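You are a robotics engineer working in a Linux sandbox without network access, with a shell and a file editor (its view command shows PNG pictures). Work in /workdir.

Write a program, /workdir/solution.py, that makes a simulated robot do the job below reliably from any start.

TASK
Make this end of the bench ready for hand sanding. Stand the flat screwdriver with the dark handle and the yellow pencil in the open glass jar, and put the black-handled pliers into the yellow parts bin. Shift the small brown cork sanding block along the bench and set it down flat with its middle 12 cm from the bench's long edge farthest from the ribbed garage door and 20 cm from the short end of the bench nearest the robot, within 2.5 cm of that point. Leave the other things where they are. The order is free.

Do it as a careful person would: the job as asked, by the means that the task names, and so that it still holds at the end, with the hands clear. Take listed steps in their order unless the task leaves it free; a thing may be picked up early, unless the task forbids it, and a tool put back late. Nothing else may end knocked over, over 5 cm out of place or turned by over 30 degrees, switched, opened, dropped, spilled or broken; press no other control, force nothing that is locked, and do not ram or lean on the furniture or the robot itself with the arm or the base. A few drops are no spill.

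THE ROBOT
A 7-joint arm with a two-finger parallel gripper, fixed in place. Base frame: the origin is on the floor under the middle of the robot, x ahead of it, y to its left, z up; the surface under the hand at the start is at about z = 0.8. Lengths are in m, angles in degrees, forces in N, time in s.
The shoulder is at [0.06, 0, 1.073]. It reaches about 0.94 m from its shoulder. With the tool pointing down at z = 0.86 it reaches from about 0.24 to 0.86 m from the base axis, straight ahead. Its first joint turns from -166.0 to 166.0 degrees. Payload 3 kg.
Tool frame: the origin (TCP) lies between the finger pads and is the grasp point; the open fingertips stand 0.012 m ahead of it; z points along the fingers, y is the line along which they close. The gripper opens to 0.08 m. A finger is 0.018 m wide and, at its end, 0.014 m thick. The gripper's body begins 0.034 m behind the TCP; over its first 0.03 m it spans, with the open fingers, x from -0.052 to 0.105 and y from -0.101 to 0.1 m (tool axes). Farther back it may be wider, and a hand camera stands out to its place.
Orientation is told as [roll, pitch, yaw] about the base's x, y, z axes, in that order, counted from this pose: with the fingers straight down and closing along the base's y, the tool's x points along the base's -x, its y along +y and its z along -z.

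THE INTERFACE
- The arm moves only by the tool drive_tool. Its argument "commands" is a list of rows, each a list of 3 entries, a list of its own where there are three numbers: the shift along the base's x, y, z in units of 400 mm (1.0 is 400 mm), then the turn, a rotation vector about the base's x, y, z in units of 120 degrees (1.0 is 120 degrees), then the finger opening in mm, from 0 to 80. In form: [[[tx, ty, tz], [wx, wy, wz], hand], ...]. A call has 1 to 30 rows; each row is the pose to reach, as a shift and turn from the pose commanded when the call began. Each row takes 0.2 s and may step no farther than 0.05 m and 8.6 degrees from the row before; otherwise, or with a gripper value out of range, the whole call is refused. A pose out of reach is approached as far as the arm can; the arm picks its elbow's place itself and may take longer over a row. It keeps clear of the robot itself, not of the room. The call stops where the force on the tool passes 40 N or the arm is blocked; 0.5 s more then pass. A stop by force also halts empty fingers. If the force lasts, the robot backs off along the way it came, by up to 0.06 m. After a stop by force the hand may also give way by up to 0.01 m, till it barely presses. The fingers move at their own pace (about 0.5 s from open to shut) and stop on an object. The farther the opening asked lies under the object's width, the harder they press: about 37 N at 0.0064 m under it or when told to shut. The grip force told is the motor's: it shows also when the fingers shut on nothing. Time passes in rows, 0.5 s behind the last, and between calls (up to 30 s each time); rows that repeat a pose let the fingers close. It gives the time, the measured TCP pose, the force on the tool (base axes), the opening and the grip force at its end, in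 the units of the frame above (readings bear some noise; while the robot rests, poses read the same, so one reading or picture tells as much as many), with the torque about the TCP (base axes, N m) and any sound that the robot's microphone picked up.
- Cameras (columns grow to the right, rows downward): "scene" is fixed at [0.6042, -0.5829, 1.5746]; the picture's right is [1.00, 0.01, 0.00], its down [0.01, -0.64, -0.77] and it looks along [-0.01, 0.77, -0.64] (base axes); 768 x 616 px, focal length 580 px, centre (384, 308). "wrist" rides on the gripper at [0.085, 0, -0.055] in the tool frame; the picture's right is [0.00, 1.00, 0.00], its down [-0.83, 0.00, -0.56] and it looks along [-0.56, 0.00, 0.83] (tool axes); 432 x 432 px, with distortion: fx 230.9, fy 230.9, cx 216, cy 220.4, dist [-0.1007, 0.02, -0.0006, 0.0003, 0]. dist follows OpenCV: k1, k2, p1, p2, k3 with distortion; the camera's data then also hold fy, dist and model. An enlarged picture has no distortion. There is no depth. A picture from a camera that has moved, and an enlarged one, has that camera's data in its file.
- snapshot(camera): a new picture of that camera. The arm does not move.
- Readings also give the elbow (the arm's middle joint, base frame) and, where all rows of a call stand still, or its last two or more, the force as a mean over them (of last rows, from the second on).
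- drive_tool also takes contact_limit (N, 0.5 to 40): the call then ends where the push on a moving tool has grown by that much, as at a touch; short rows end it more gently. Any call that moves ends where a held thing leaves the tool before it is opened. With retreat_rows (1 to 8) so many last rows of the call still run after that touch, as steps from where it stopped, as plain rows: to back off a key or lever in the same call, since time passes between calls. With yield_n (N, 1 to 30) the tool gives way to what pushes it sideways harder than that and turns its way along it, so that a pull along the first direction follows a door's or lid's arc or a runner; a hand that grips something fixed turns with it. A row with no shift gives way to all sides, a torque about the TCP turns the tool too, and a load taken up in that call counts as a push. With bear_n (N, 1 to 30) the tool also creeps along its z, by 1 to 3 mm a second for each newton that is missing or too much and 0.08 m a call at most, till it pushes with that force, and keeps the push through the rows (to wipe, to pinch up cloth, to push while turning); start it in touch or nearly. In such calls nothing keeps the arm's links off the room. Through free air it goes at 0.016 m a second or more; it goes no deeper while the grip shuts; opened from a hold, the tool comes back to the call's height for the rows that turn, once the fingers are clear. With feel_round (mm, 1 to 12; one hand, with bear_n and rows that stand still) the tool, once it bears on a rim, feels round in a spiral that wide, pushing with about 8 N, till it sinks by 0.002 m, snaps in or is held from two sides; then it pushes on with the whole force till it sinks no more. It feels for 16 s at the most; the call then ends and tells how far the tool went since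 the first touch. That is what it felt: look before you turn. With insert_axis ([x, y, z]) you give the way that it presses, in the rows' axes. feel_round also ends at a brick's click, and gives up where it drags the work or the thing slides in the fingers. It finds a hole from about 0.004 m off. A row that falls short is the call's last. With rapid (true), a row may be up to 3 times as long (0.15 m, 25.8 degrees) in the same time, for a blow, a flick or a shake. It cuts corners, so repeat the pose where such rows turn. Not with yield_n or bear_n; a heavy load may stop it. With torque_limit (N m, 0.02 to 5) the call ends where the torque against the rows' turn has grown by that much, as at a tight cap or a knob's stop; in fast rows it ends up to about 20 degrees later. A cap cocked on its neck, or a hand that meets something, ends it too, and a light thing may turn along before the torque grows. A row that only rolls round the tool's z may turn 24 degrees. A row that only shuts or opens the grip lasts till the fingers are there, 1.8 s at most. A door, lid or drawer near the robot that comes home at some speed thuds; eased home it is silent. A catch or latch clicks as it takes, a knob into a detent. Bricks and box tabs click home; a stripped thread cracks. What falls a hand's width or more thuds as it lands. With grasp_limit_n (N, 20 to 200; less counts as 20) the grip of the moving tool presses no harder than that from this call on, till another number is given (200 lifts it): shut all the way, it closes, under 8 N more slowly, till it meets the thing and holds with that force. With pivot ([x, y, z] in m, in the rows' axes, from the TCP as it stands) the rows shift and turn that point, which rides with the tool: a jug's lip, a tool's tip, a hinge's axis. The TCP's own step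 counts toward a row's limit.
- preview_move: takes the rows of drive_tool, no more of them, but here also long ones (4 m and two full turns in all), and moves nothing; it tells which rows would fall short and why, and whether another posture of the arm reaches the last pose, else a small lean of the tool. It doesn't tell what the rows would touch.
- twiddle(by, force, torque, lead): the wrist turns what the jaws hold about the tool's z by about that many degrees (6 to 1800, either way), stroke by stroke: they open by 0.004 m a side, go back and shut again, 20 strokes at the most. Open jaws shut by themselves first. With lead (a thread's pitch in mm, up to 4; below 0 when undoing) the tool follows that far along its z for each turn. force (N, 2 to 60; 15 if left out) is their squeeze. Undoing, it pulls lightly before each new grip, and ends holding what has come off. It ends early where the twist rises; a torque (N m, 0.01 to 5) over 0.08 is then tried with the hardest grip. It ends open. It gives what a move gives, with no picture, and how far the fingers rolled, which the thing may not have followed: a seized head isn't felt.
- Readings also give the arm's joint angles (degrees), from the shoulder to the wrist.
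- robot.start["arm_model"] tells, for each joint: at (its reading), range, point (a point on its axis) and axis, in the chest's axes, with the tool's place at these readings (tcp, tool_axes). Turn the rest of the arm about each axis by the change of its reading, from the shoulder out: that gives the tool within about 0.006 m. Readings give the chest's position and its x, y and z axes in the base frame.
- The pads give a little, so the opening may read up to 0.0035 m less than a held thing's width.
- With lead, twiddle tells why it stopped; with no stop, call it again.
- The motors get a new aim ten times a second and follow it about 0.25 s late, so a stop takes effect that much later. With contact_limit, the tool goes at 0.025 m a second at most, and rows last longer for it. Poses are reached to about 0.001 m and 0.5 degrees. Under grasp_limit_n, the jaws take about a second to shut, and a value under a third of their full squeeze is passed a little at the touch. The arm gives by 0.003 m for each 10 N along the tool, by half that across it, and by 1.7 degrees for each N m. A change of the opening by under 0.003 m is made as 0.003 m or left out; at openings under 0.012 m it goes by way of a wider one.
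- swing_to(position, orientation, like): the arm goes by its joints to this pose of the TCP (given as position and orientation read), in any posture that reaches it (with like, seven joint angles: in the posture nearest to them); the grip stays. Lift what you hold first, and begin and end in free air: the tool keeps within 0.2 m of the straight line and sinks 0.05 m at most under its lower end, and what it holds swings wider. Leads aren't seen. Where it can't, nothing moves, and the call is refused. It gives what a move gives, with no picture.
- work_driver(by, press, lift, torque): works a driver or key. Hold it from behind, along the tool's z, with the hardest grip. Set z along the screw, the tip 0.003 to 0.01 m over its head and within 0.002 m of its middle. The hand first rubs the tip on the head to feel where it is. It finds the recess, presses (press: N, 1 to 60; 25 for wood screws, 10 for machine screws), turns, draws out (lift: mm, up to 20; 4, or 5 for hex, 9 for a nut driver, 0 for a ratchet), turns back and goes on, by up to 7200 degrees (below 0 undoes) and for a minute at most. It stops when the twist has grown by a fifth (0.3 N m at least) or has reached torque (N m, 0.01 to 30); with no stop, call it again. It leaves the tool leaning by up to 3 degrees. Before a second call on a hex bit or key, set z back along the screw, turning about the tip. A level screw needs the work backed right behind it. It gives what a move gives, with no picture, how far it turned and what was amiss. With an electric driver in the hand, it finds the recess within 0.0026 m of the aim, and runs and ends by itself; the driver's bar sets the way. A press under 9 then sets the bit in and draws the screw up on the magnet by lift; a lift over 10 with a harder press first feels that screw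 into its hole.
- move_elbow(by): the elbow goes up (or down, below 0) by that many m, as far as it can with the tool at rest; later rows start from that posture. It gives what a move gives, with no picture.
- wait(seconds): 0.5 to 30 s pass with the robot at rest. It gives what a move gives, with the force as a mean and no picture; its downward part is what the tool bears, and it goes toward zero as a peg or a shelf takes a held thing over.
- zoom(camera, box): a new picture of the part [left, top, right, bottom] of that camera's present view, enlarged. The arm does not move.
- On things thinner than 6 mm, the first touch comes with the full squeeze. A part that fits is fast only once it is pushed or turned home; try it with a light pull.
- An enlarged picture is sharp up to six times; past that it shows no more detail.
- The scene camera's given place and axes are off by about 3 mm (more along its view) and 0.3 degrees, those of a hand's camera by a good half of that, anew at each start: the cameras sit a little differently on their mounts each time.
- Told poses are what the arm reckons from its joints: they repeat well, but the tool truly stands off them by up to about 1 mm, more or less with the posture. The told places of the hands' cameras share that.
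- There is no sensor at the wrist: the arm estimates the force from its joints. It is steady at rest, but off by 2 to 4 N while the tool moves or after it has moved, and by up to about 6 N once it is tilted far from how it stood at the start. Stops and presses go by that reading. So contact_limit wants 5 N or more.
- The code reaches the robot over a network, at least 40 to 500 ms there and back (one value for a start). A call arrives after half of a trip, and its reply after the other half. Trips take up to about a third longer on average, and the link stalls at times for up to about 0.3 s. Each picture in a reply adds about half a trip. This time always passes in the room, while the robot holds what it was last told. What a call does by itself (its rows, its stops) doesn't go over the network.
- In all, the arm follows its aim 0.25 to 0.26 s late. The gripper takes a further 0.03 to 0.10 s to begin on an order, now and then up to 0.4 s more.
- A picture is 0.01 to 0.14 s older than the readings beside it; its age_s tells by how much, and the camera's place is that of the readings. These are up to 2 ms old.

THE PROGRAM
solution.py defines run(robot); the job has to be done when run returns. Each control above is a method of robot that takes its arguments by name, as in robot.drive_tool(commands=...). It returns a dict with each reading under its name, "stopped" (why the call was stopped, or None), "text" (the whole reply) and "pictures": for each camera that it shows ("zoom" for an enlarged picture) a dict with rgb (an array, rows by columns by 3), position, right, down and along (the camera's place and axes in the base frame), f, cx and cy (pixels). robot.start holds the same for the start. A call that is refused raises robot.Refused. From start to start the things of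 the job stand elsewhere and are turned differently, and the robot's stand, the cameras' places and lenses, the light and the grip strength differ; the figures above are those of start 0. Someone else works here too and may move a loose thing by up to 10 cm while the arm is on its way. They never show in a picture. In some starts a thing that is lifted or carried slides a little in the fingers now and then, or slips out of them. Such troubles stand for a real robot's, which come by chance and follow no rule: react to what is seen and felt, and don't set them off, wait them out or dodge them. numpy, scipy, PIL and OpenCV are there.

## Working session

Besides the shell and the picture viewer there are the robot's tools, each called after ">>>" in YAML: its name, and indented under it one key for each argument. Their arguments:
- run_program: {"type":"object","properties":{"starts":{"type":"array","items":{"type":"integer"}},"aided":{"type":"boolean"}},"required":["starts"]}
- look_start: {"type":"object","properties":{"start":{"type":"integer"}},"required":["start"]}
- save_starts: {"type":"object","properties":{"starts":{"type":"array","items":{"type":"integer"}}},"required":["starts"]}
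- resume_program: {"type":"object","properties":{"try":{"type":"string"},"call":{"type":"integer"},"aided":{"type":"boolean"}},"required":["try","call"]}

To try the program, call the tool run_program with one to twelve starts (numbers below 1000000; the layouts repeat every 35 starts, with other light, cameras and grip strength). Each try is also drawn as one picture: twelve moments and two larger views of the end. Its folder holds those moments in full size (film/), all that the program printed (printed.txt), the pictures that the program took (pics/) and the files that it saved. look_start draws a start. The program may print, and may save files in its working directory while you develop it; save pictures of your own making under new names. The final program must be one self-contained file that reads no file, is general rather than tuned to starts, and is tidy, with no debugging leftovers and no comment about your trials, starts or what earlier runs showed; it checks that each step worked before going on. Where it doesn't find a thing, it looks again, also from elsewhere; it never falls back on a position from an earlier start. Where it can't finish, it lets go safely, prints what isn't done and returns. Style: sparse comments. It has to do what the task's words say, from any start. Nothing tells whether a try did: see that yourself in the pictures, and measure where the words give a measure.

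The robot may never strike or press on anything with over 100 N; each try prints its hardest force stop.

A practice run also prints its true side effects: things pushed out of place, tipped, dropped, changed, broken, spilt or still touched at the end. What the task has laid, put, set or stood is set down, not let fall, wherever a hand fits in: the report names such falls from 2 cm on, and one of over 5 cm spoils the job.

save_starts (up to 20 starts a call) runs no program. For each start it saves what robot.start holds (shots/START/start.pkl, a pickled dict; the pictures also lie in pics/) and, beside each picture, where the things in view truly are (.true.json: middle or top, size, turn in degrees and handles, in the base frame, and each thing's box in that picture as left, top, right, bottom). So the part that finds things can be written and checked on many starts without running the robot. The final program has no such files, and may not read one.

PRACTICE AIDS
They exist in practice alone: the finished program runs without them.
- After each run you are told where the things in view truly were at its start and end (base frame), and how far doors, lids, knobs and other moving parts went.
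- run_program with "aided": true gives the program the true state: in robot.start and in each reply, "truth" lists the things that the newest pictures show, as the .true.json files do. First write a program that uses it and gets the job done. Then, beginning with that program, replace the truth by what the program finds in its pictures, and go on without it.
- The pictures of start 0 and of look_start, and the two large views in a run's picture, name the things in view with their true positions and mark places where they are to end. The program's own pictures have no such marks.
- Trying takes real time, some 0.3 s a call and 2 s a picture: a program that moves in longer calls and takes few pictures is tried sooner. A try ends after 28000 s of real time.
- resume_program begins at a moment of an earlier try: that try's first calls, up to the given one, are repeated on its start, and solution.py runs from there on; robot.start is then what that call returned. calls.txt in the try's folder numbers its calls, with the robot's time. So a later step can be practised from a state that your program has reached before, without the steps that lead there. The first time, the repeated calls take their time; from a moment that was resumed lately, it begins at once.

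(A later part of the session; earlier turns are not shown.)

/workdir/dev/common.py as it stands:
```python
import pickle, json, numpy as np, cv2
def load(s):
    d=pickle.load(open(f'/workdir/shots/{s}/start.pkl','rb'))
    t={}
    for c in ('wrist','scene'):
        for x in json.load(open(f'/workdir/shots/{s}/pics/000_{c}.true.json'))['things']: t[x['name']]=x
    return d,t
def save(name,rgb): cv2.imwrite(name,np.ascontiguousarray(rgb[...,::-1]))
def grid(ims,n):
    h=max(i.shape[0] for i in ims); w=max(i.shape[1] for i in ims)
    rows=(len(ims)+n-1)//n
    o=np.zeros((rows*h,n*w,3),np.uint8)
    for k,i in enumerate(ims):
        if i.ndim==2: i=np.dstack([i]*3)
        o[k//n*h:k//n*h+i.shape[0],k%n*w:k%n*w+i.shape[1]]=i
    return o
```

```bash
cd /workdir/dev; cat >> common.py <<'E'
def bench(t):
    """true corner (near short end / edge far from door), u along the bench away from the end, v toward the door"""
    a=np.radians(t['flat screwdriver']['yaw']-327); a=np.round(a/np.radians(15))*np.radians(15)
    u=-np.array([np.cos(a),np.sin(a)]); v=np.array([-np.sin(a),np.cos(a)])
    c=np.array(t['pencil']['centre'][:2])-0.3687*u-0.2687*v
    return c,u,v,np.degrees(a)
E
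python3 -c "
from common import *
np.set_printoptions(precision=2,suppress=True)
for s in range(35):
    d,t=load(s)
    c,u,v,a=bench(t)
    B=lambda p: np.array([(np.array(p[:2])-c)@u,(np.array(p[:2])-c)@v])
    g=c+.2*u+.12*v
    o=f'{s} {a%360:.0f} rob{B([0,0])} cam{B(d[\"pictures\"][\"scene\"][\"position\"])} g r{np.hypot(g[0]-.06,g[1]):.2f}'
    for k in ('flat screwdriver','pliers','sanding block','brush jar','parts bin'):
        p=t[k]['centre']
        o+=f'|{k[:4]}{B(p)} {(t[k][\"yaw\"]-a)%360:.0f} r{np.hypot(p[0]-.06,p[1]):.2f} a{np.degrees(np.arctan2(p[1],p[0]-.06)):.0f}'
    print(o)
print({(k,tuple(x['size'])) for s in range(35) for k,x in load(s)[1].items() if 'size' in x})
for s in range(35):
    d,t=load(s); print(s,d['position'],d['joint angles'],d['pictures']['scene']['f'],d['pictures']['wrist']['f'], d['chest position'][2],t['sanding block']['foot_top_z'])
"
```

```text
0 315 rob[ 0.66 -0.27] cam[-0.18 -0.26] g r0.54|flat[0.33 0.14] 327 r0.47 a7|plie[0.04 0.13] 185 r0.68 a-13|sand[0.53 0.17] 360 r0.40 a32|brus[0.41 0.47] 213 r0.73 a29|part[0.24 0.58] 354 r0.89 a20
1 0 rob[ 0.76 -0.32] cam[-0.68 -0.08] g r0.67|flat[0.33 0.14] 327 r0.59 a51|plie[0.07 0.04] 159 r0.73 a30|sand[0.5  0.17] 0 r0.52 a68|brus[0.47 0.32] 103 r0.69 a70|part[0.38 0.53] 277 r0.91 a69
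2 315 rob[ 0.26 -0.32] cam[1.16 0.34] g r0.40|flat[0.33 0.14] 327 r0.44 a60|plie[0.04 0.1 ] 211 r0.41 a20|sand[0.5  0.06] 360 r0.44 a85|brus[0.54 0.34] 336 r0.70 a72|part[0.25 0.54] 260 r0.82 a47
3 315 rob[ 0.76 -0.22] cam[0.39 1.01] g r0.60|flat[0.33 0.14] 327 r0.50 a-5|plie[0.15 0.06] 256 r0.61 a-22|sand[0.5  0.03] 360 r0.30 a-1|brus[0.52 0.43] 81 r0.64 a27|part[0.26 0.56] 252 r0.86 a13
4 270 rob[-0.24 -0.02] cam[ 0.7  -0.26] g r0.45|flat[0.33 0.14] 327 r0.58 a80|plie[0.04 0.04] 347 r0.29 a90|sand[0.49 0.34] 360 r0.79 a68|brus[0.5  0.45] 68 r0.85 a61|part[0.18 0.66] 264 r0.75 a34
5 225 rob[-0.24 -0.12] cam[ 0.37 -0.5 ] g r0.44|flat[0.33 0.14] 327 r0.57 a22|plie[0.08 0.04] 236 r0.31 a22|sand[0.47 0.02] 360 r0.67 a37|brus[0.37 0.49] 352 r0.81 a0|part[0.15 0.64] 146 r0.80 a-19
6 270 rob[-0.34 -0.02] cam[ 0.46 -0.28] g r0.55|flat[0.33 0.14] 327 r0.68 a81|plie[0.09 0.13] 173 r0.44 a78|sand[0.34 0.01] 360 r0.69 a93|brus[0.5  0.41] 70 r0.92 a66|part[0.29 0.65] 34 r0.88 a46
7 315 rob[ 0.31 -0.27] cam[-0.35  0.3 ] g r0.35|flat[0.33 0.14] 327 r0.38 a54|plie[0.07 0.06] 314 r0.35 a11|sand[0.52 0.02] 360 r0.36 a90|brus[0.54 0.47] 107 r0.74 a66|part[0.17 0.62] 350 r0.85 a38
8 225 rob[-0.24  0.08] cam[0.75 0.56] g r0.40|flat[0.33 0.14] 327 r0.53 a43|plie[0.11 0.13] 350 r0.31 a44|sand[0.5  0.08] 360 r0.69 a48|brus[0.51 0.49] 230 r0.80 a18|part[0.22 0.66] 191 r0.68 a-7
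9 0 rob[ 0.66 -0.32] cam[1.03 0.67] g r0.59|flat[0.33 0.14] 327 r0.54 a60|plie[0.18 0.01] 358 r0.53 a38|sand[0.56 0.06] 0 r0.39 a84|brus[0.54 0.43] 84 r0.76 a85|part[0.3  0.55] 78 r0.92 a71
10 315 rob[ 0.71 -0.22] cam[-0.42  0.39] g r0.55|flat[0.33 0.14] 327 r0.47 a-1|plie[0.11 0.02] 340 r0.59 a-25|sand[0.39 0.03] 360 r0.35 a-9|brus[0.53 0.42] 60 r0.62 a32|part[0.22 0.58] 257 r0.88 a15
11 315 rob[ 0.71 -0.22] cam[-0.26  0.24] g r0.55|flat[0.33 0.14] 327 r0.47 a-1|plie[0.05 0.07] 137 r0.67 a-23|sand[0.34 0.01] 360 r0.38 a-14|brus[0.55 0.29] 84 r0.48 a31|part[0.41 0.5 ] 334 r0.72 a24
12 180 rob[-0.29  0.03] cam[0.72 1.05] g r0.44|flat[0.33 0.14] 327 r0.57 a-12|plie[0.13 0.05] 275 r0.36 a-3|sand[0.51 0.21] 0 r0.76 a-14|brus[0.53 0.45] 151 r0.87 a-29|part[0.27 0.7 ] 265 r0.83 a-53
13 315 rob[ 0.76 -0.27] cam[-0.38  0.15] g r0.62|flat[0.33 0.14] 327 r0.54 a-1|plie[0.06 0.02] 14 r0.70 a-24|sand[0.55 0.23] 360 r0.49 a25|brus[0.54 0.42] 247 r0.67 a30|part[0.33 0.54] 1 r0.86 a18
14 315 rob[ 0.46 -0.32] cam[-0.21  0.43] g r0.45|flat[0.33 0.14] 327 r0.43 a33|plie[0.07 0.06] 220 r0.48 a-1|sand[0.56 0.16] 360 r0.46 a63|brus[0.49 0.33] 271 r0.61 a52|part[0.43 0.5 ] 260 r0.78 a46
15 270 rob[ 0.01 -0.27] cam[-0.06  0.97] g r0.38|flat[0.33 0.14] 327 r0.48 a42|plie[0.05 0.1 ] 210 r0.32 a7|sand[0.53 0.06] 360 r0.58 a63|brus[0.49 0.48] 332 r0.84 a35|part[0.21 0.6 ] 61 r0.84 a14
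16 225 rob[ 0.21 -0.27] cam[0.9  0.57] g r0.35|flat[0.33 0.14] 327 r0.38 a-33|plie[0.04 0.12] 164 r0.41 a-76|sand[0.49 0.13] 360 r0.44 a-11|brus[0.51 0.45] 20 r0.72 a-25|part[0.3  0.66] 169 r0.89 a-42
17 270 rob[-0.19 -0.07] cam[ 0.21 -0.77] g r0.41|flat[0.33 0.14] 327 r0.54 a73|plie[0.12 0.07] 132 r0.32 a76|sand[0.55 0.2 ] 360 r0.77 a74|brus[0.48 0.42] 350 r0.79 a57|part[0.24 0.67] 45 r0.81 a33
18 315 rob[ 0.56 -0.22] cam[-0.3   0.46] g r0.44|flat[0.33 0.14] 327 r0.37 a15|plie[0.12 0.05] 239 r0.46 a-15|sand[0.52 0.17] 360 r0.35 a46|brus[0.47 0.45] 252 r0.63 a41|part[0.24 0.64] 331 r0.86 a26
19 225 rob[-0.24 -0.12] cam[0.92 0.61] g r0.44|flat[0.33 0.14] 327 r0.57 a22|plie[0.12 0.06] 2 r0.35 a21|sand[0.53 0.2 ] 360 r0.78 a24|brus[0.42 0.5 ] 258 r0.84 a2|part[0.17 0.61] 267 r0.78 a-17
20 0 rob[ 0.71 -0.27] cam[0.69 0.63] g r0.60|flat[0.33 0.14] 327 r0.52 a52|plie[0.06 0.02] 171 r0.66 a26|sand[0.53 0.13] 0 r0.42 a73|brus[0.55 0.32] 98 r0.59 a80|part[0.34 0.51] 0 r0.84 a68
21 270 rob[ 0.31 -0.27] cam[0.84 0.81] g r0.35|flat[0.33 0.14] 327 r0.35 a3|plie[0.06 0.03] 334 r0.35 a-45|sand[0.5  0.12] 360 r0.39 a30|brus[0.49 0.53] 239 r0.76 a14|part[0.23 0.64] 74 r0.85 a-5
22 225 rob[-0.29  0.03] cam[-0.05  0.79] g r0.45|flat[0.33 0.14] 327 r0.58 a38|plie[0.14 0.03] 1 r0.39 a51|sand[0.5  0.14] 360 r0.75 a40|brus[0.39 0.48] 289 r0.75 a12|part[0.15 0.62] 97 r0.68 a-9
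23 0 rob[ 0.71 -0.27] cam[0.88 0.72] g r0.60|flat[0.33 0.14] 327 r0.52 a52|plie[0.07 0.05] 147 r0.66 a29|sand[0.36 0.03] 0 r0.42 a45|brus[0.55 0.3 ] 7 r0.58 a80|part[0.43 0.49] 292 r0.79 a74
24 315 rob[ 0.61 -0.27] cam[0.94 0.76] g r0.51|flat[0.33 0.14] 327 r0.44 a12|plie[0.13 0.06] 341 r0.53 a-12|sand[0.53 0.15] 360 r0.38 a39|brus[0.51 0.46] 281 r0.69 a40|part[0.3  0.59] 188 r0.86 a27
25 315 rob[ 0.26 -0.32] cam[ 0.91 -0.31] g r0.40|flat[0.33 0.14] 327 r0.44 a60|plie[0.15 0.04] 83 r0.33 a33|sand[0.56 0.21] 360 r0.59 a80|brus[0.53 0.51] 272 r0.84 a67|part[0.26 0.62] 9 r0.90 a47
26 270 rob[-0.24 -0.02] cam[0.98 0.48] g r0.45|flat[0.33 0.14] 327 r0.58 a80|plie[0.1  0.13] 180 r0.35 a76|sand[0.54 0.17] 360 r0.79 a80|brus[0.52 0.35] 57 r0.82 a68|part[0.29 0.72] 329 r0.86 a38
27 270 rob[-0.24 -0.12] cam[ 0.82 -0.16] g r0.48|flat[0.33 0.14] 327 r0.60 a70|plie[0.05 0.05] 113 r0.31 a69|sand[0.52 0.04] 360 r0.77 a82|brus[0.55 0.29] 294 r0.87 a66|part[0.26 0.68] 203 r0.89 a34
28 315 rob[ 0.11 -0.27] cam[-0.14  0.89] g r0.37|flat[0.33 0.14] 327 r0.45 a80|plie[0.07 0.05] 326 r0.28 a45|sand[0.38 0.02] 360 r0.40 a97|brus[0.49 0.54] 5 r0.88 a74|part[0.22 0.63] 244 r0.87 a55
29 225 rob[-0.34  0.08] cam[0.33 1.06] g r0.50|flat[0.33 0.14] 327 r0.63 a43|plie[0.04 0.  ] 177 r0.36 a64|sand[0.52 0.04] 360 r0.82 a51|brus[0.52 0.31] 34 r0.84 a32|part[0.25 0.62] 76 r0.74 a3
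30 180 rob[-0.24  0.38] cam[ 0.68 -0.19] g r0.46|flat[0.33 0.14] 327 r0.56 a25|plie[0.08 0.02] 159 r0.45 a54|sand[0.35 0.01] 0 r0.65 a35|brus[0.5  0.55] 57 r0.70 a-14|part[0.14 0.6 ] 174 r0.39 a-34
31 270 rob[-0.29  0.03] cam[0.88 0.77] g r0.49|flat[0.33 0.14] 327 r0.62 a85|plie[0.09 0.09] 345 r0.38 a90|sand[0.53 0.26] 360 r0.84 a78|brus[0.51 0.41] 131 r0.86 a68|part[0.21 0.7 ] 70 r0.79 a40
32 270 rob[ 0.31 -0.27] cam[-0.34  0.52] g r0.35|flat[0.33 0.14] 327 r0.35 a3|plie[0.09 0.02] 20 r0.31 a-44|sand[0.5  0.12] 360 r0.38 a30|brus[0.5  0.48] 197 r0.71 a16|part[0.27 0.63] 283 r0.84 a-3
33 270 rob[-0.29  0.03] cam[-0.    1.09] g r0.49|flat[0.33 0.14] 327 r0.62 a85|plie[0.04 0.08] 27 r0.33 a92|sand[0.55 0.14] 360 r0.84 a86|brus[0.54 0.49] 141 r0.92 a64|part[0.22 0.71] 32 r0.80 a39
34 270 rob[ 0.31 -0.27] cam[ 0.81 -0.03] g r0.35|flat[0.33 0.14] 327 r0.35 a3|plie[0.09 0.03] 134 r0.33 a-42|sand[0.52 0.3 ] 360 r0.55 a22|brus[0.55 0.39] 270 r0.65 a21|part[0.27 0.63] 98 r0.84 a-3
{('bench top', (2.4, 0.8)), ('long mitred rail', (0.582, 0.072, 0.013)), ('pliers', (0.173, 0.04, 0.016)), ('sanding block', (0.11, 0.062, 0.03)), ('brush jar', (0.096, 0.096, 0.158)), ('pencil', (0.008, 0.007, 0.147)), ('parts bin', (0.15, 0.235, 0.125)), ('flat screwdriver', (0.215, 0.032, 0.032)), ('sheet sander', (0.275, 0.112, 0.166))}
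0 [0.417, 0.351, 1.2359] [43.8, -10.7, 0.7, 106.3, 0.2, 84.4, 44.4] 580.4 230.9 1.0731 [0.8, 0.83]
1 [0.1983, 0.3965, 1.2754] [67.7, -23.6, 2.3, 113.0, 1.0, 90.7, 69.8] 814.0 230.9 1.073 [0.8, 0.83]
2 [0.3611, 0.249, 1.2248] [33.8, -30.4, 4.4, 125.9, 2.3, 84.3, 37.6] 846.2 230.9 1.0731 [0.8, 0.83]
3 [0.374, 0.2627, 1.2113] [34.7, -27.2, 4.1, 125.4, 1.9, 81.7, 38.1] 736.5 230.9 1.0729 [0.8, 0.83]
4 [0.3754, 0.1747, 1.1862] [24.2, -36.2, 3.7, 135.9, 2.2, 80.3, 26.7] 609.9 230.9 1.0729 [0.8, 0.83]
5 [0.4975, -0.0181, 1.1802] [0.2, -22.3, -2.3, 125.9, -0.7, 76.2, -1.7] 592.9 230.9 1.0732 [0.8, 0.83]
6 [0.1405, 0.4465, 1.2096] [77.1, -19.4, 2.3, 118.8, 0.8, 80.5, 79.2] 543.8 230.9 1.073 [0.8, 0.83]
7 [0.1898, 0.4357, 1.1756] [70.8, -19.2, 2.2, 123.6, 0.7, 75.6, 72.8] 580.8 230.9 1.073 [0.8, 0.83]
8 [0.1741, 0.4166, 1.1773] [72.6, -23.2, 1.8, 127.0, 0.7, 76.2, 74.0] 688.1 230.9 1.073 [0.8, 0.83]
9 [0.3798, 0.1508, 1.2544] [18.0, -36.0, 5.0, 125.6, 2.9, 90.4, 22.1] 771.5 230.9 1.0731 [0.8, 0.83]
10 [0.4967, -0.2376, 1.2289] [2.6, -13.0, -27.5, 108.0, -6.0, 83.7, -23.7] 655.9 230.9 1.0731 [0.8, 0.83]
11 [0.4407, -0.2207, 1.2361] [-27.4, -21.4, -2.2, 116.8, -0.9, 84.5, -29.3] 534.6 230.9 1.0729 [0.8, 0.83]
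12 [0.2322, -0.4466, 1.1981] [-66.3, -15.0, -2.3, 116.3, -0.6, 78.7, -68.3] 842.9 230.9 1.0731 [0.8, 0.83]
13 [0.3547, -0.228, 1.1932] [-27.7, -34.2, -7.7, 133.2, -4.4, 80.9, -33.3] 557.8 230.9 1.0729 [0.8, 0.83]
14 [0.3465, 0.2786, 1.1883] [40.5, -29.0, 3.0, 130.3, 1.5, 78.7, 42.8] 641.2 230.9 1.073 [0.8, 0.83]
15 [0.3883, -0.1015, 1.2085] [-9.2, -39.2, -5.7, 134.5, -3.7, 84.6, -13.2] 656.5 230.9 1.073 [0.8, 0.83]
16 [0.1323, -0.4296, 1.1725] [-77.3, -22.5, -2.7, 127.0, -1.1, 75.6, -79.6] 716.9 230.9 1.0729 [0.8, 0.83]
17 [0.442, 0.1988, 1.253] [23.9, -22.6, 2.9, 115.3, 1.1, 87.2, 26.5] 846.2 230.9 1.0731 [0.8, 0.83]
18 [0.3548, 0.4034, 1.2488] [52.6, -10.6, 1.1, 104.4, 0.2, 86.2, 53.6] 641.5 230.9 1.073 [0.8, 0.83]
19 [0.5529, -0.0235, 1.2144] [-1.1, -12.3, -1.4, 111.2, -0.3, 81.1, -2.5] 776.5 230.9 1.0729 [0.8, 0.83]
20 [0.1788, 0.4593, 1.1774] [74.0, -15.7, 1.3, 120.1, 0.3, 75.5, 75.1] 724.8 230.9 1.073 [0.8, 0.83]
21 [0.3743, -0.2017, 1.2291] [-26.7, -33.2, -4.4, 127.3, -2.3, 85.9, -30.3] 736.6 230.9 1.0729 [0.8, 0.83]
22 [0.2161, 0.3258, 1.2144] [80.4, -36.6, -11.7, 131.3, -7.0, 84.7, 71.6] 563.0 230.9 1.073 [0.8, 0.83]
23 [0.4081, 0.1726, 1.1783] [22.4, -31.1, 3.2, 133.3, 1.7, 77.8, 24.7] 681.4 230.9 1.0729 [0.8, 0.83]
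24 [0.4492, 0.0899, 1.2211] [9.4, -28.7, 2.8, 125.2, 1.3, 83.6, 11.7] 705.4 230.9 1.0731 [0.8, 0.83]
25 [0.305, 0.2324, 1.2375] [35.9, -39.5, 5.1, 130.5, 3.2, 88.8, 39.7] 647.5 230.9 1.073 [0.8, 0.83]
26 [0.2394, 0.366, 1.2463] [60.2, -26.8, 2.8, 120.0, 1.3, 86.8, 62.6] 721.7 230.9 1.0729 [0.8, 0.83]
27 [-0.0485, 0.5052, 1.1943] [46.0, -14.0, 50.4, 109.9, 11.0, 79.1, 93.4] 587.3 230.9 1.0729 [0.8, 0.83]
28 [0.383, 0.2728, 1.2604] [35.9, -23.6, 3.3, 115.1, 1.3, 88.6, 38.9] 640.5 230.9 1.0729 [0.8, 0.83]
29 [0.4518, 0.2905, 1.1901] [35.1, -13.5, 1.3, 115.9, 0.3, 77.5, 36.3] 753.8 230.9 1.073 [0.8, 0.83]
30 [0.4276, 0.027, 1.217] [0.6, -34.4, 2.7, 130.1, 1.5, 84.1, 2.8] 557.5 230.9 1.0731 [0.8, 0.83]
31 [-0.0388, 0.4044, 1.2349] [73.6, -28.3, 23.1, 120.3, 10.7, 86.0, 93.5] 763.7 230.9 1.0729 [0.8, 0.83]
32 [0.4475, 0.1109, 1.1734] [12.9, -28.4, 2.5, 131.9, 1.2, 76.5, 15.0] 593.7 230.9 1.073 [0.8, 0.83]
33 [0.3332, 0.4328, 1.275] [55.6, -7.5, 2.0, 97.2, 0.2, 90.4, 57.6] 688.9 230.9 1.0729 [0.8, 0.83]
34 [0.4442, -0.1379, 1.2356] [-15.6, -26.9, -3.2, 121.6, -1.4, 85.3, -18.3] 666.5 230.9 1.073 [0.8, 0.83]
```

```bash
cd /workdir; cat > solution.py <<'E'
import numpy as np, pickle
from scipy.spatial.transform import Rotation as Rot
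def run(robot):
    st=robot.start
    sc=st['pictures']['scene']
    def px(p):
        d=np.array(p)-sc['position']; z=d@sc['along']
        return sc['cx']+sc['f']*(d@sc['right'])/z, sc['cy']+sc['f']*(d@sc['down'])/z
    out=[]
    def zoom(p,h):
        x,y=px(p)
        r=robot.zoom(camera='scene',box=[int(x-h),int(y-h),int(x+h),int(y+h)])
        out.append(r); return r
    T={t['name']:t for t in st['truth']}
    for n in ('flat screwdriver','pencil','pliers','brush jar','parts bin'):
        r=zoom(T[n]['centre'],80 if n!='parts bin' else 120)
    print(r['text']); print({k:v for k,v in r['pictures']['zoom'].items() if k!='rgb'}, r['pictures']['zoom']['rgb'].shape, list(r), list(r['pictures']))
    r=robot.preview_move(commands=[[[0.5,0,0],[0,0,0],80],[[2.5,0,0],[0,0,0],80]]); print(r)
    r=robot.drive_tool(commands=[[[0,0,-0.1],[0,0,0],80]]); print(r['text'], list(r), list(r['pictures']))
    for yaw in (0,45,90,135,180):
        r=robot.swing_to(position=[0.35,0.45,1.0],orientation=[0,0,yaw]); print(r['text'])
        z=zoom([0.35,0.45,1.08],130); 
        r=robot.snapshot(camera='wrist'); out.append(r)
    r=robot.zoom(camera='wrist',box=[0,0,432,432]); out.append(r)
    print({k:v for k,v in r['pictures']['zoom'].items() if k!='rgb'}, r['pictures']['zoom']['rgb'].shape)
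    r=robot.zoom(camera='wrist',box=[100,50,316,300]); out.append(r)
    print({k:v for k,v in r['pictures']['zoom'].items() if k!='rgb'}, r['pictures']['zoom']['rgb'].shape)
    pickle.dump(out,open('probe.pkl','wb'))
E
```

```text
(no output)
```

>>> run_program:
  starts: [2]
  aided: true

```text
start 2: the program ran to its end; ended at 24 s after 24 calls; force stops 0; side effects: none; picture: runs/003_start2/film.png
truly, at the start (base frame, m): flat screwdriver middle [0.279, 0.376, 0.813], turned -78.0 degrees; brush jar middle [0.27, 0.666, 0.879], turned -69.0 degrees; pencil middle [0.339, 0.494, 0.804], turned -32.0 degrees; pliers middle [0.449, 0.143, 0.808], turned 166.0 degrees; parts bin middle [0.617, 0.606, 0.862], turned -145.0 degrees; sanding block middle [0.095, 0.44, 0.815], turned -45.0 degrees; sheet sander switch middle [0.561, 0.331, 0.969], slid to 0.0 (shut 0.0, open 0.01); sheet sander middle [0.562, 0.322, 0.883], turned 97.0 degrees; rear paper clamp middle [0.546, 0.259, 0.819], turned to -0.0 degrees (shut 0.0, open 70.0)
truly, at the end (base frame, m): flat screwdriver middle [0.279, 0.376, 0.813], turned -78.0 degrees; brush jar middle [0.27, 0.666, 0.879], turned -69.0 degrees; pencil middle [0.339, 0.494, 0.804], turned -32.0 degrees; pliers middle [0.449, 0.143, 0.808], turned 166.0 degrees; parts bin middle [0.617, 0.606, 0.862], turned -145.0 degrees; sanding block middle [0.095, 0.44, 0.815], turned -45.0 degrees; sheet sander switch middle [0.561, 0.331, 0.969], slid to 0.0 (shut 0.0, open 0.01); front paper clamp middle [0.524, 0.439, 0.819], turned to -0.0 degrees (shut 0.0, open 70.0); sheet sander middle [0.562, 0.322, 0.883], turned 97.0 degrees; long mitred rail middle [0.14, 0.727, 0.819], turned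 43.0 degrees
truly, parts that move: sheet sander switch slides from 0 (shut) to 10 (open) mm: 0 at the start, 0 to 0 on the way, 0 at the end; rear paper clamp turns from 0 (shut) to 70 (open) degrees: -0 at the start, -0 to -0 on the way, -0 at the end; front paper clamp turns from 0 (shut) to 70 (open) degrees: -0 at the start, -0 to -0 on the way, -0 at the end
'ft_torque', 'opening', 'grasp_force', 'joint angles', 'elbow', "joints allow a turn about the tool's z of", 'chest position', 'chest axes', 'truth', 'pictures'] []
time: 6.9
position: [0.3502, 0.4502, 0.9996]
orientation: [0.0, -0.1, -0.1]
wrist_force: [1.3, 0.5, 0.5]
ft_torque: [-0.15, 0.15, 0.05]
opening: 0.0799
grasp_force: 0.0
joint angles: [59.8, 2.7, -2.6, 126.4, 0.0, 50.9, 57.3]
elbow: [0.1121, 0.082, 1.385]
chest position: [-0.0001, 0.0003, 1.0731]
chest axes: [[1.0, 0.0001, -0.0001], [-0.0001, 1.0, -0.0001], [0.0001, 0.0001, 1.0]]
time: 10.6
position: [0.3499, 0.45, 1.0002]
orientation: [0.1, -0.1, 45.2]
wrist_force: [2.1, 0.0, -0.7]
ft_torque: [-0.08, 0.03, -0.01]
opening: 0.0799
grasp_force: 0.0
joint angles: [57.7, 2.6, -0.5, 126.5, 0.1, 50.9, 12.0]
elbow: [0.1118, 0.0811, 1.3849]
chest position: [-0.0002, 0.0001, 1.0731]
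chest axes: [[1.0, 0.0, 0.0], [0.0, 1.0, 0.0], [0.0, 0.0, 1.0]]
time: 14.2
position: [0.3499, 0.4501, 1.0003]
orientation: [0.0, 0.0, 90.1]
wrist_force: [1.0, -0.1, -1.3]
ft_torque: [0.02, 0.0, 0.09]
opening: 0.0799
grasp_force: 0.0
joint angles: [55.7, 2.6, 1.5, 126.4, 0.0, 51.0, -32.9]
elbow: [0.1131, 0.0811, 1.3853]
chest position: [-0.0002, 0.0001, 1.0731]
chest axes: [[1.0, 0.0, 0.0], [0.0, 1.0, 0.0], [0.0, 0.0, 1.0]]
time: 17.7
position: [0.3498, 0.4501, 1.0]
orientation: [0.0, 0.1, 135.3]
wrist_force: [2.1, -1.2, -0.4]
ft_torque: [0.13, 0.1, 0.08]
opening: 0.0799
grasp_force: 0.1
joint angles: [53.8, 2.7, 3.5, 126.3, -0.3, 51.1, -77.9]
elbow: [0.1131, 0.0811, 1.3853]
chest position: [-0.0002, 0.0001, 1.0731]
chest axes: [[1.0, 0.0, 0.0], [0.0, 1.0, 0.0], [0.0, 0.0, 1.0]]
time: 21.4
position: [0.3497, 0.4502, 0.9999]
orientation: [0.1, 0.2, -179.9]
wrist_force: [1.7, 0.7, -0.4]
ft_torque: [-0.06, 0.12, 0.06]
opening: 0.0799
grasp_force: 0.1
joint angles: [51.9, 2.7, 5.4, 126.4, -0.6, 50.9, -122.4]
elbow: [0.114, 0.081, 1.385]
chest position: [-0.0002, 0.0001, 1.0731]
chest axes: [[1.0, 0.0, 0.0], [0.0, 1.0, 0.0], [0.0, 0.0, 1.0]]
{'position': array([0.4338, 0.4504, 1.0551]), 'right': array([-1.0e-04, -1.0e+00,  1.7e-03]), 'down': array([-0.8292,  0.0009,  0.559 ]), 'along': array([-0.559 , -0.0014, -0.8292]), 'f': 201.6, 'cx': 216.2, 'cy': 219.2, 'age_s': 0.047} (432, 432, 3)
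{'position': array([0.4337, 0.4504, 1.0551]), 'right': array([ 0.    , -1.    ,  0.0017]), 'down': array([-0.8292,  0.0009,  0.559 ]), 'along': array([-0.559 , -0.0014, -0.8292]), 'f': 373.4, 'cx': 230.6, 'cy': 297.9, 'age_s': 0.016} (432, 432, 3)
```

```bash
cd /workdir/runs/003_start2; ls . pics | head -80; head -c 3500 printed.txt; cat calls.txt | head -40
```

```text
.:
calls.txt
film
film.png
pics
printed.txt
probe.pkl
solution.py

pics:
000_scene.json
000_scene.png
000_wrist.json
000_wrist.png
001_zoom.json
001_zoom.png
002_zoom.json
002_zoom.png
003_zoom.json
003_zoom.png
004_zoom.json
004_zoom.png
005_zoom.json
005_zoom.png
010_zoom.json
010_zoom.png
011_wrist.json
011_wrist.png
013_zoom.json
013_zoom.png
014_wrist.json
014_wrist.png
017_zoom.json
017_zoom.png
018_wrist.json
018_wrist.png
020_zoom.json
020_zoom.png
021_wrist.json
021_wrist.png
024_zoom.json
024_zoom.png
025_wrist.json
025_wrist.png
026_zoom.json
026_zoom.png
027_zoom.json
027_zoom.png
2.57 times; it has an f, cx and cy of its own
{'position': array([-0.1726,  1.1058,  1.9582]), 'right': array([-0.7739, -0.6333,  0.    ]), 'down': array([-0.4741,  0.5794, -0.663 ]), 'along': array([ 0.4199, -0.5131, -0.7486]), 'f': 2172.0, 'cx': 838.3, 'cy': 213.0, 'age_s': 0.08} (616, 768, 3) ['stopped', 'text', '2.57 times; it has an f, cx and cy of its own', 'truth', 'pictures'] ['zoom']
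{'stopped': None, 'text': 'would fall short: row 2 (row 2: the arm is stretched; short by 0.634 m and 0.0 degrees; no clear posture reaches the last pose from here)', 'would fall short': 'row 2 (row 2: the arm is stretched; short by 0.634 m and 0.0 degrees; no clear posture reaches the last pose from here)', 'truth': [{'name': 'flat screwdriver', 'centre': [0.279, 0.376, 0.813], 'size': [0.215, 0.032, 0.032], 'yaw': -78.0, 'tilt': 3, 'foot_top_z': [0.793, 0.834]}, {'name': 'brush jar', 'centre': [0.27, 0.666, 0.879], 'size': [0.096, 0.096, 0.158], 'yaw': -69.0, 'tilt': 0, 'foot_top_z': [0.8, 0.958]}, {'name': 'pencil', 'centre': [0.339, 0.494, 0.804], 'size': [0.008, 0.007, 0.147], 'yaw': -32.0, 'tilt': 90, 'foot_top_z': [0.8, 0.808]}, {'name': 'pliers', 'centre': [0.449, 0.143, 0.808], 'size': [0.173, 0.04, 0.016], 'yaw': 166.0, 'tilt': 1, 'foot_top_z': [0.798, 0.817], 'handles': [[0.486, 0.126, 0.807]]}, {'name': 'parts bin', 'centre': [0.617, 0.606, 0.862], 'size': [0.15, 0.235, 0.125], 'yaw': -145.0, 'tilt': 0, 'foot_top_z': [0.8, 0.925], 'handles': [[0.551, 0.699, 0.865]]}, {'name': 'sanding block', 'centre': [0.095, 0.44, 0.815], 'size': [0.11, 0.062, 0.03], 'yaw': -45.0, 'tilt': 0, 'foot_top_z': [0.8, 0.83]}, {'name': 'sheet sander switch', 'centre': [0.561, 0.331, 0.969], 'handles': [[0.561, 0.331, 0.972]], 'moves': 'slides', 'axis': [-0.12, 0.99, 0.0], 'now': 0.0, 'shut_open': [0.0, 0.01]}, {'name': 'sheet sander', 'centre': [0.562, 0.322, 0.883], 'size': [0.275, 0.112, 0.166], 'yaw': 97.0, 'tilt': 0, 'foot_top_z': [0.8, 0.966]}, {'name': 'rear paper clamp', 'centre': [0.546, 0.259, 0.819], 'handles': [[0.502, 0.289, 0.823]], 'moves': 'turns', 'axis': [0.99, 0.12, 0.0], 'pivot': [0.571, 0.254, 0.818], 'now': -0.0, 'shut_open': [0.0, 70.0]}], 'pictures': {}}
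time: 4.8
position: [0.3613, 0.2492, 1.1848]
orientation: [0.1, 0.0, -0.2]
wrist_force: [0.5, -0.7, -0.4]
ft_torque: [-0.02, 0.16, 0.04]
opening: 0.0799
grasp_force: 0.1
joint angles: [33.7, -30.7, 4.7, 132.0, 2.5, 78.5, 37.4]
elbow: [-0.0189, -0.0452, 1.387]
joints allow a turn about the tool's z of: [90.0, -310.0]
chest position: [-0.0002, 0.0001, 1.0731]
chest axes: [[1.0, 0.0, 0.0], [0.0, 1.0, 0.0], [0.0, 0.0, 1.0]] ['stopped', 'text', 'time', 'position', 'orientation', 'wrist_force', 'ft_torque', 'opening', 'grasp_force', 'joint angles', 'elbow', "joints allow a turn about the tool's z of", 'chest position', 'chest axes', 'truth', 'pictures'] []
time: 6.9
position: [0.3502, 0.4502, 0.9996]
orientation: [0.0, -0.1, -0.1]
wrist_force: [1.3, 0.5, 0.5]
ft_torque: [-0.15, 0.15, 0.05]
opening: 0.0799
grasp_force: 0.0
joint angles: [59.8, 2.7, -2.6, 126.4, 0.0, 50.9, 57.3]
elbow: [0.1121, 0.082, 1.385]
chest position: [-0.0001, 0.0003, 1.0731]
chest axes: [[1.0, 0.0001, -0.0001], [-0.0001, 1.0, -0.0001], [0.0001, 0.0001, 1.0]]
time: 10.6
position: [0.3499, 0.45, 1.0002]
orientation: [0.1, -0.1, 45.2]
wrist_force: [2.1, 0.0, -0.7]
ft_torque: [-0.08, 0.03, -0.01]
opening: 0.0799
grasp_force: 0.0
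joint angles: [57.7, 2.6, -0.5, 126.5, 0.1, 50.9, 12.0]
elbow: [0.1118, 0.0811, 1.3849]
chest po1 0.3 s zoom
2 1.0 s zoom
3 1.6 s zoom
4 2.3 s zoom
5 2.9 s zoom
6 3.6 s preview_move
7 4.8 s drive_tool
8 6.9 s swing_to
9 7.4 s zoom
10 8.2 s snapshot
11 10.6 s swing_to
12 11.1 s zoom
13 11.7 s snapshot
14 14.2 s swing_to
15 14.6 s zoom
16 15.3 s snapshot
17 17.7 s swing_to
18 18.3 s zoom
19 19.0 s snapshot
20 21.4 s swing_to
21 21.8 s zoom
22 22.4 s snapshot
23 23.1 s zoom
24 23.8 s zoom
```

```bash
cd /workdir/dev; python3 -c "
from common import *
o=pickle.load(open('../runs/003_start2/probe.pkl','rb'))
P=[list(r['pictures'].values())[0]['rgb'] for r in o]
print([p.shape for p in P])
save('a.png',grid(P[:5]+[P[5]],3))
save('b.png',grid([P[i] for i in (7,9,11,13)],2))
save('c.png',grid([P[i] for i in (6,8,10,12,14,15,16)],4))
"
```

```text
[(616, 768, 3), (616, 768, 3), (616, 768, 3), (616, 768, 3), (616, 768, 3), (616, 768, 3), (432, 432, 3), (616, 768, 3), (432, 432, 3), (616, 768, 3), (432, 432, 3), (616, 768, 3), (432, 432, 3), (616, 768, 3), (432, 432, 3), (432, 432, 3), (432, 432, 3)]
```

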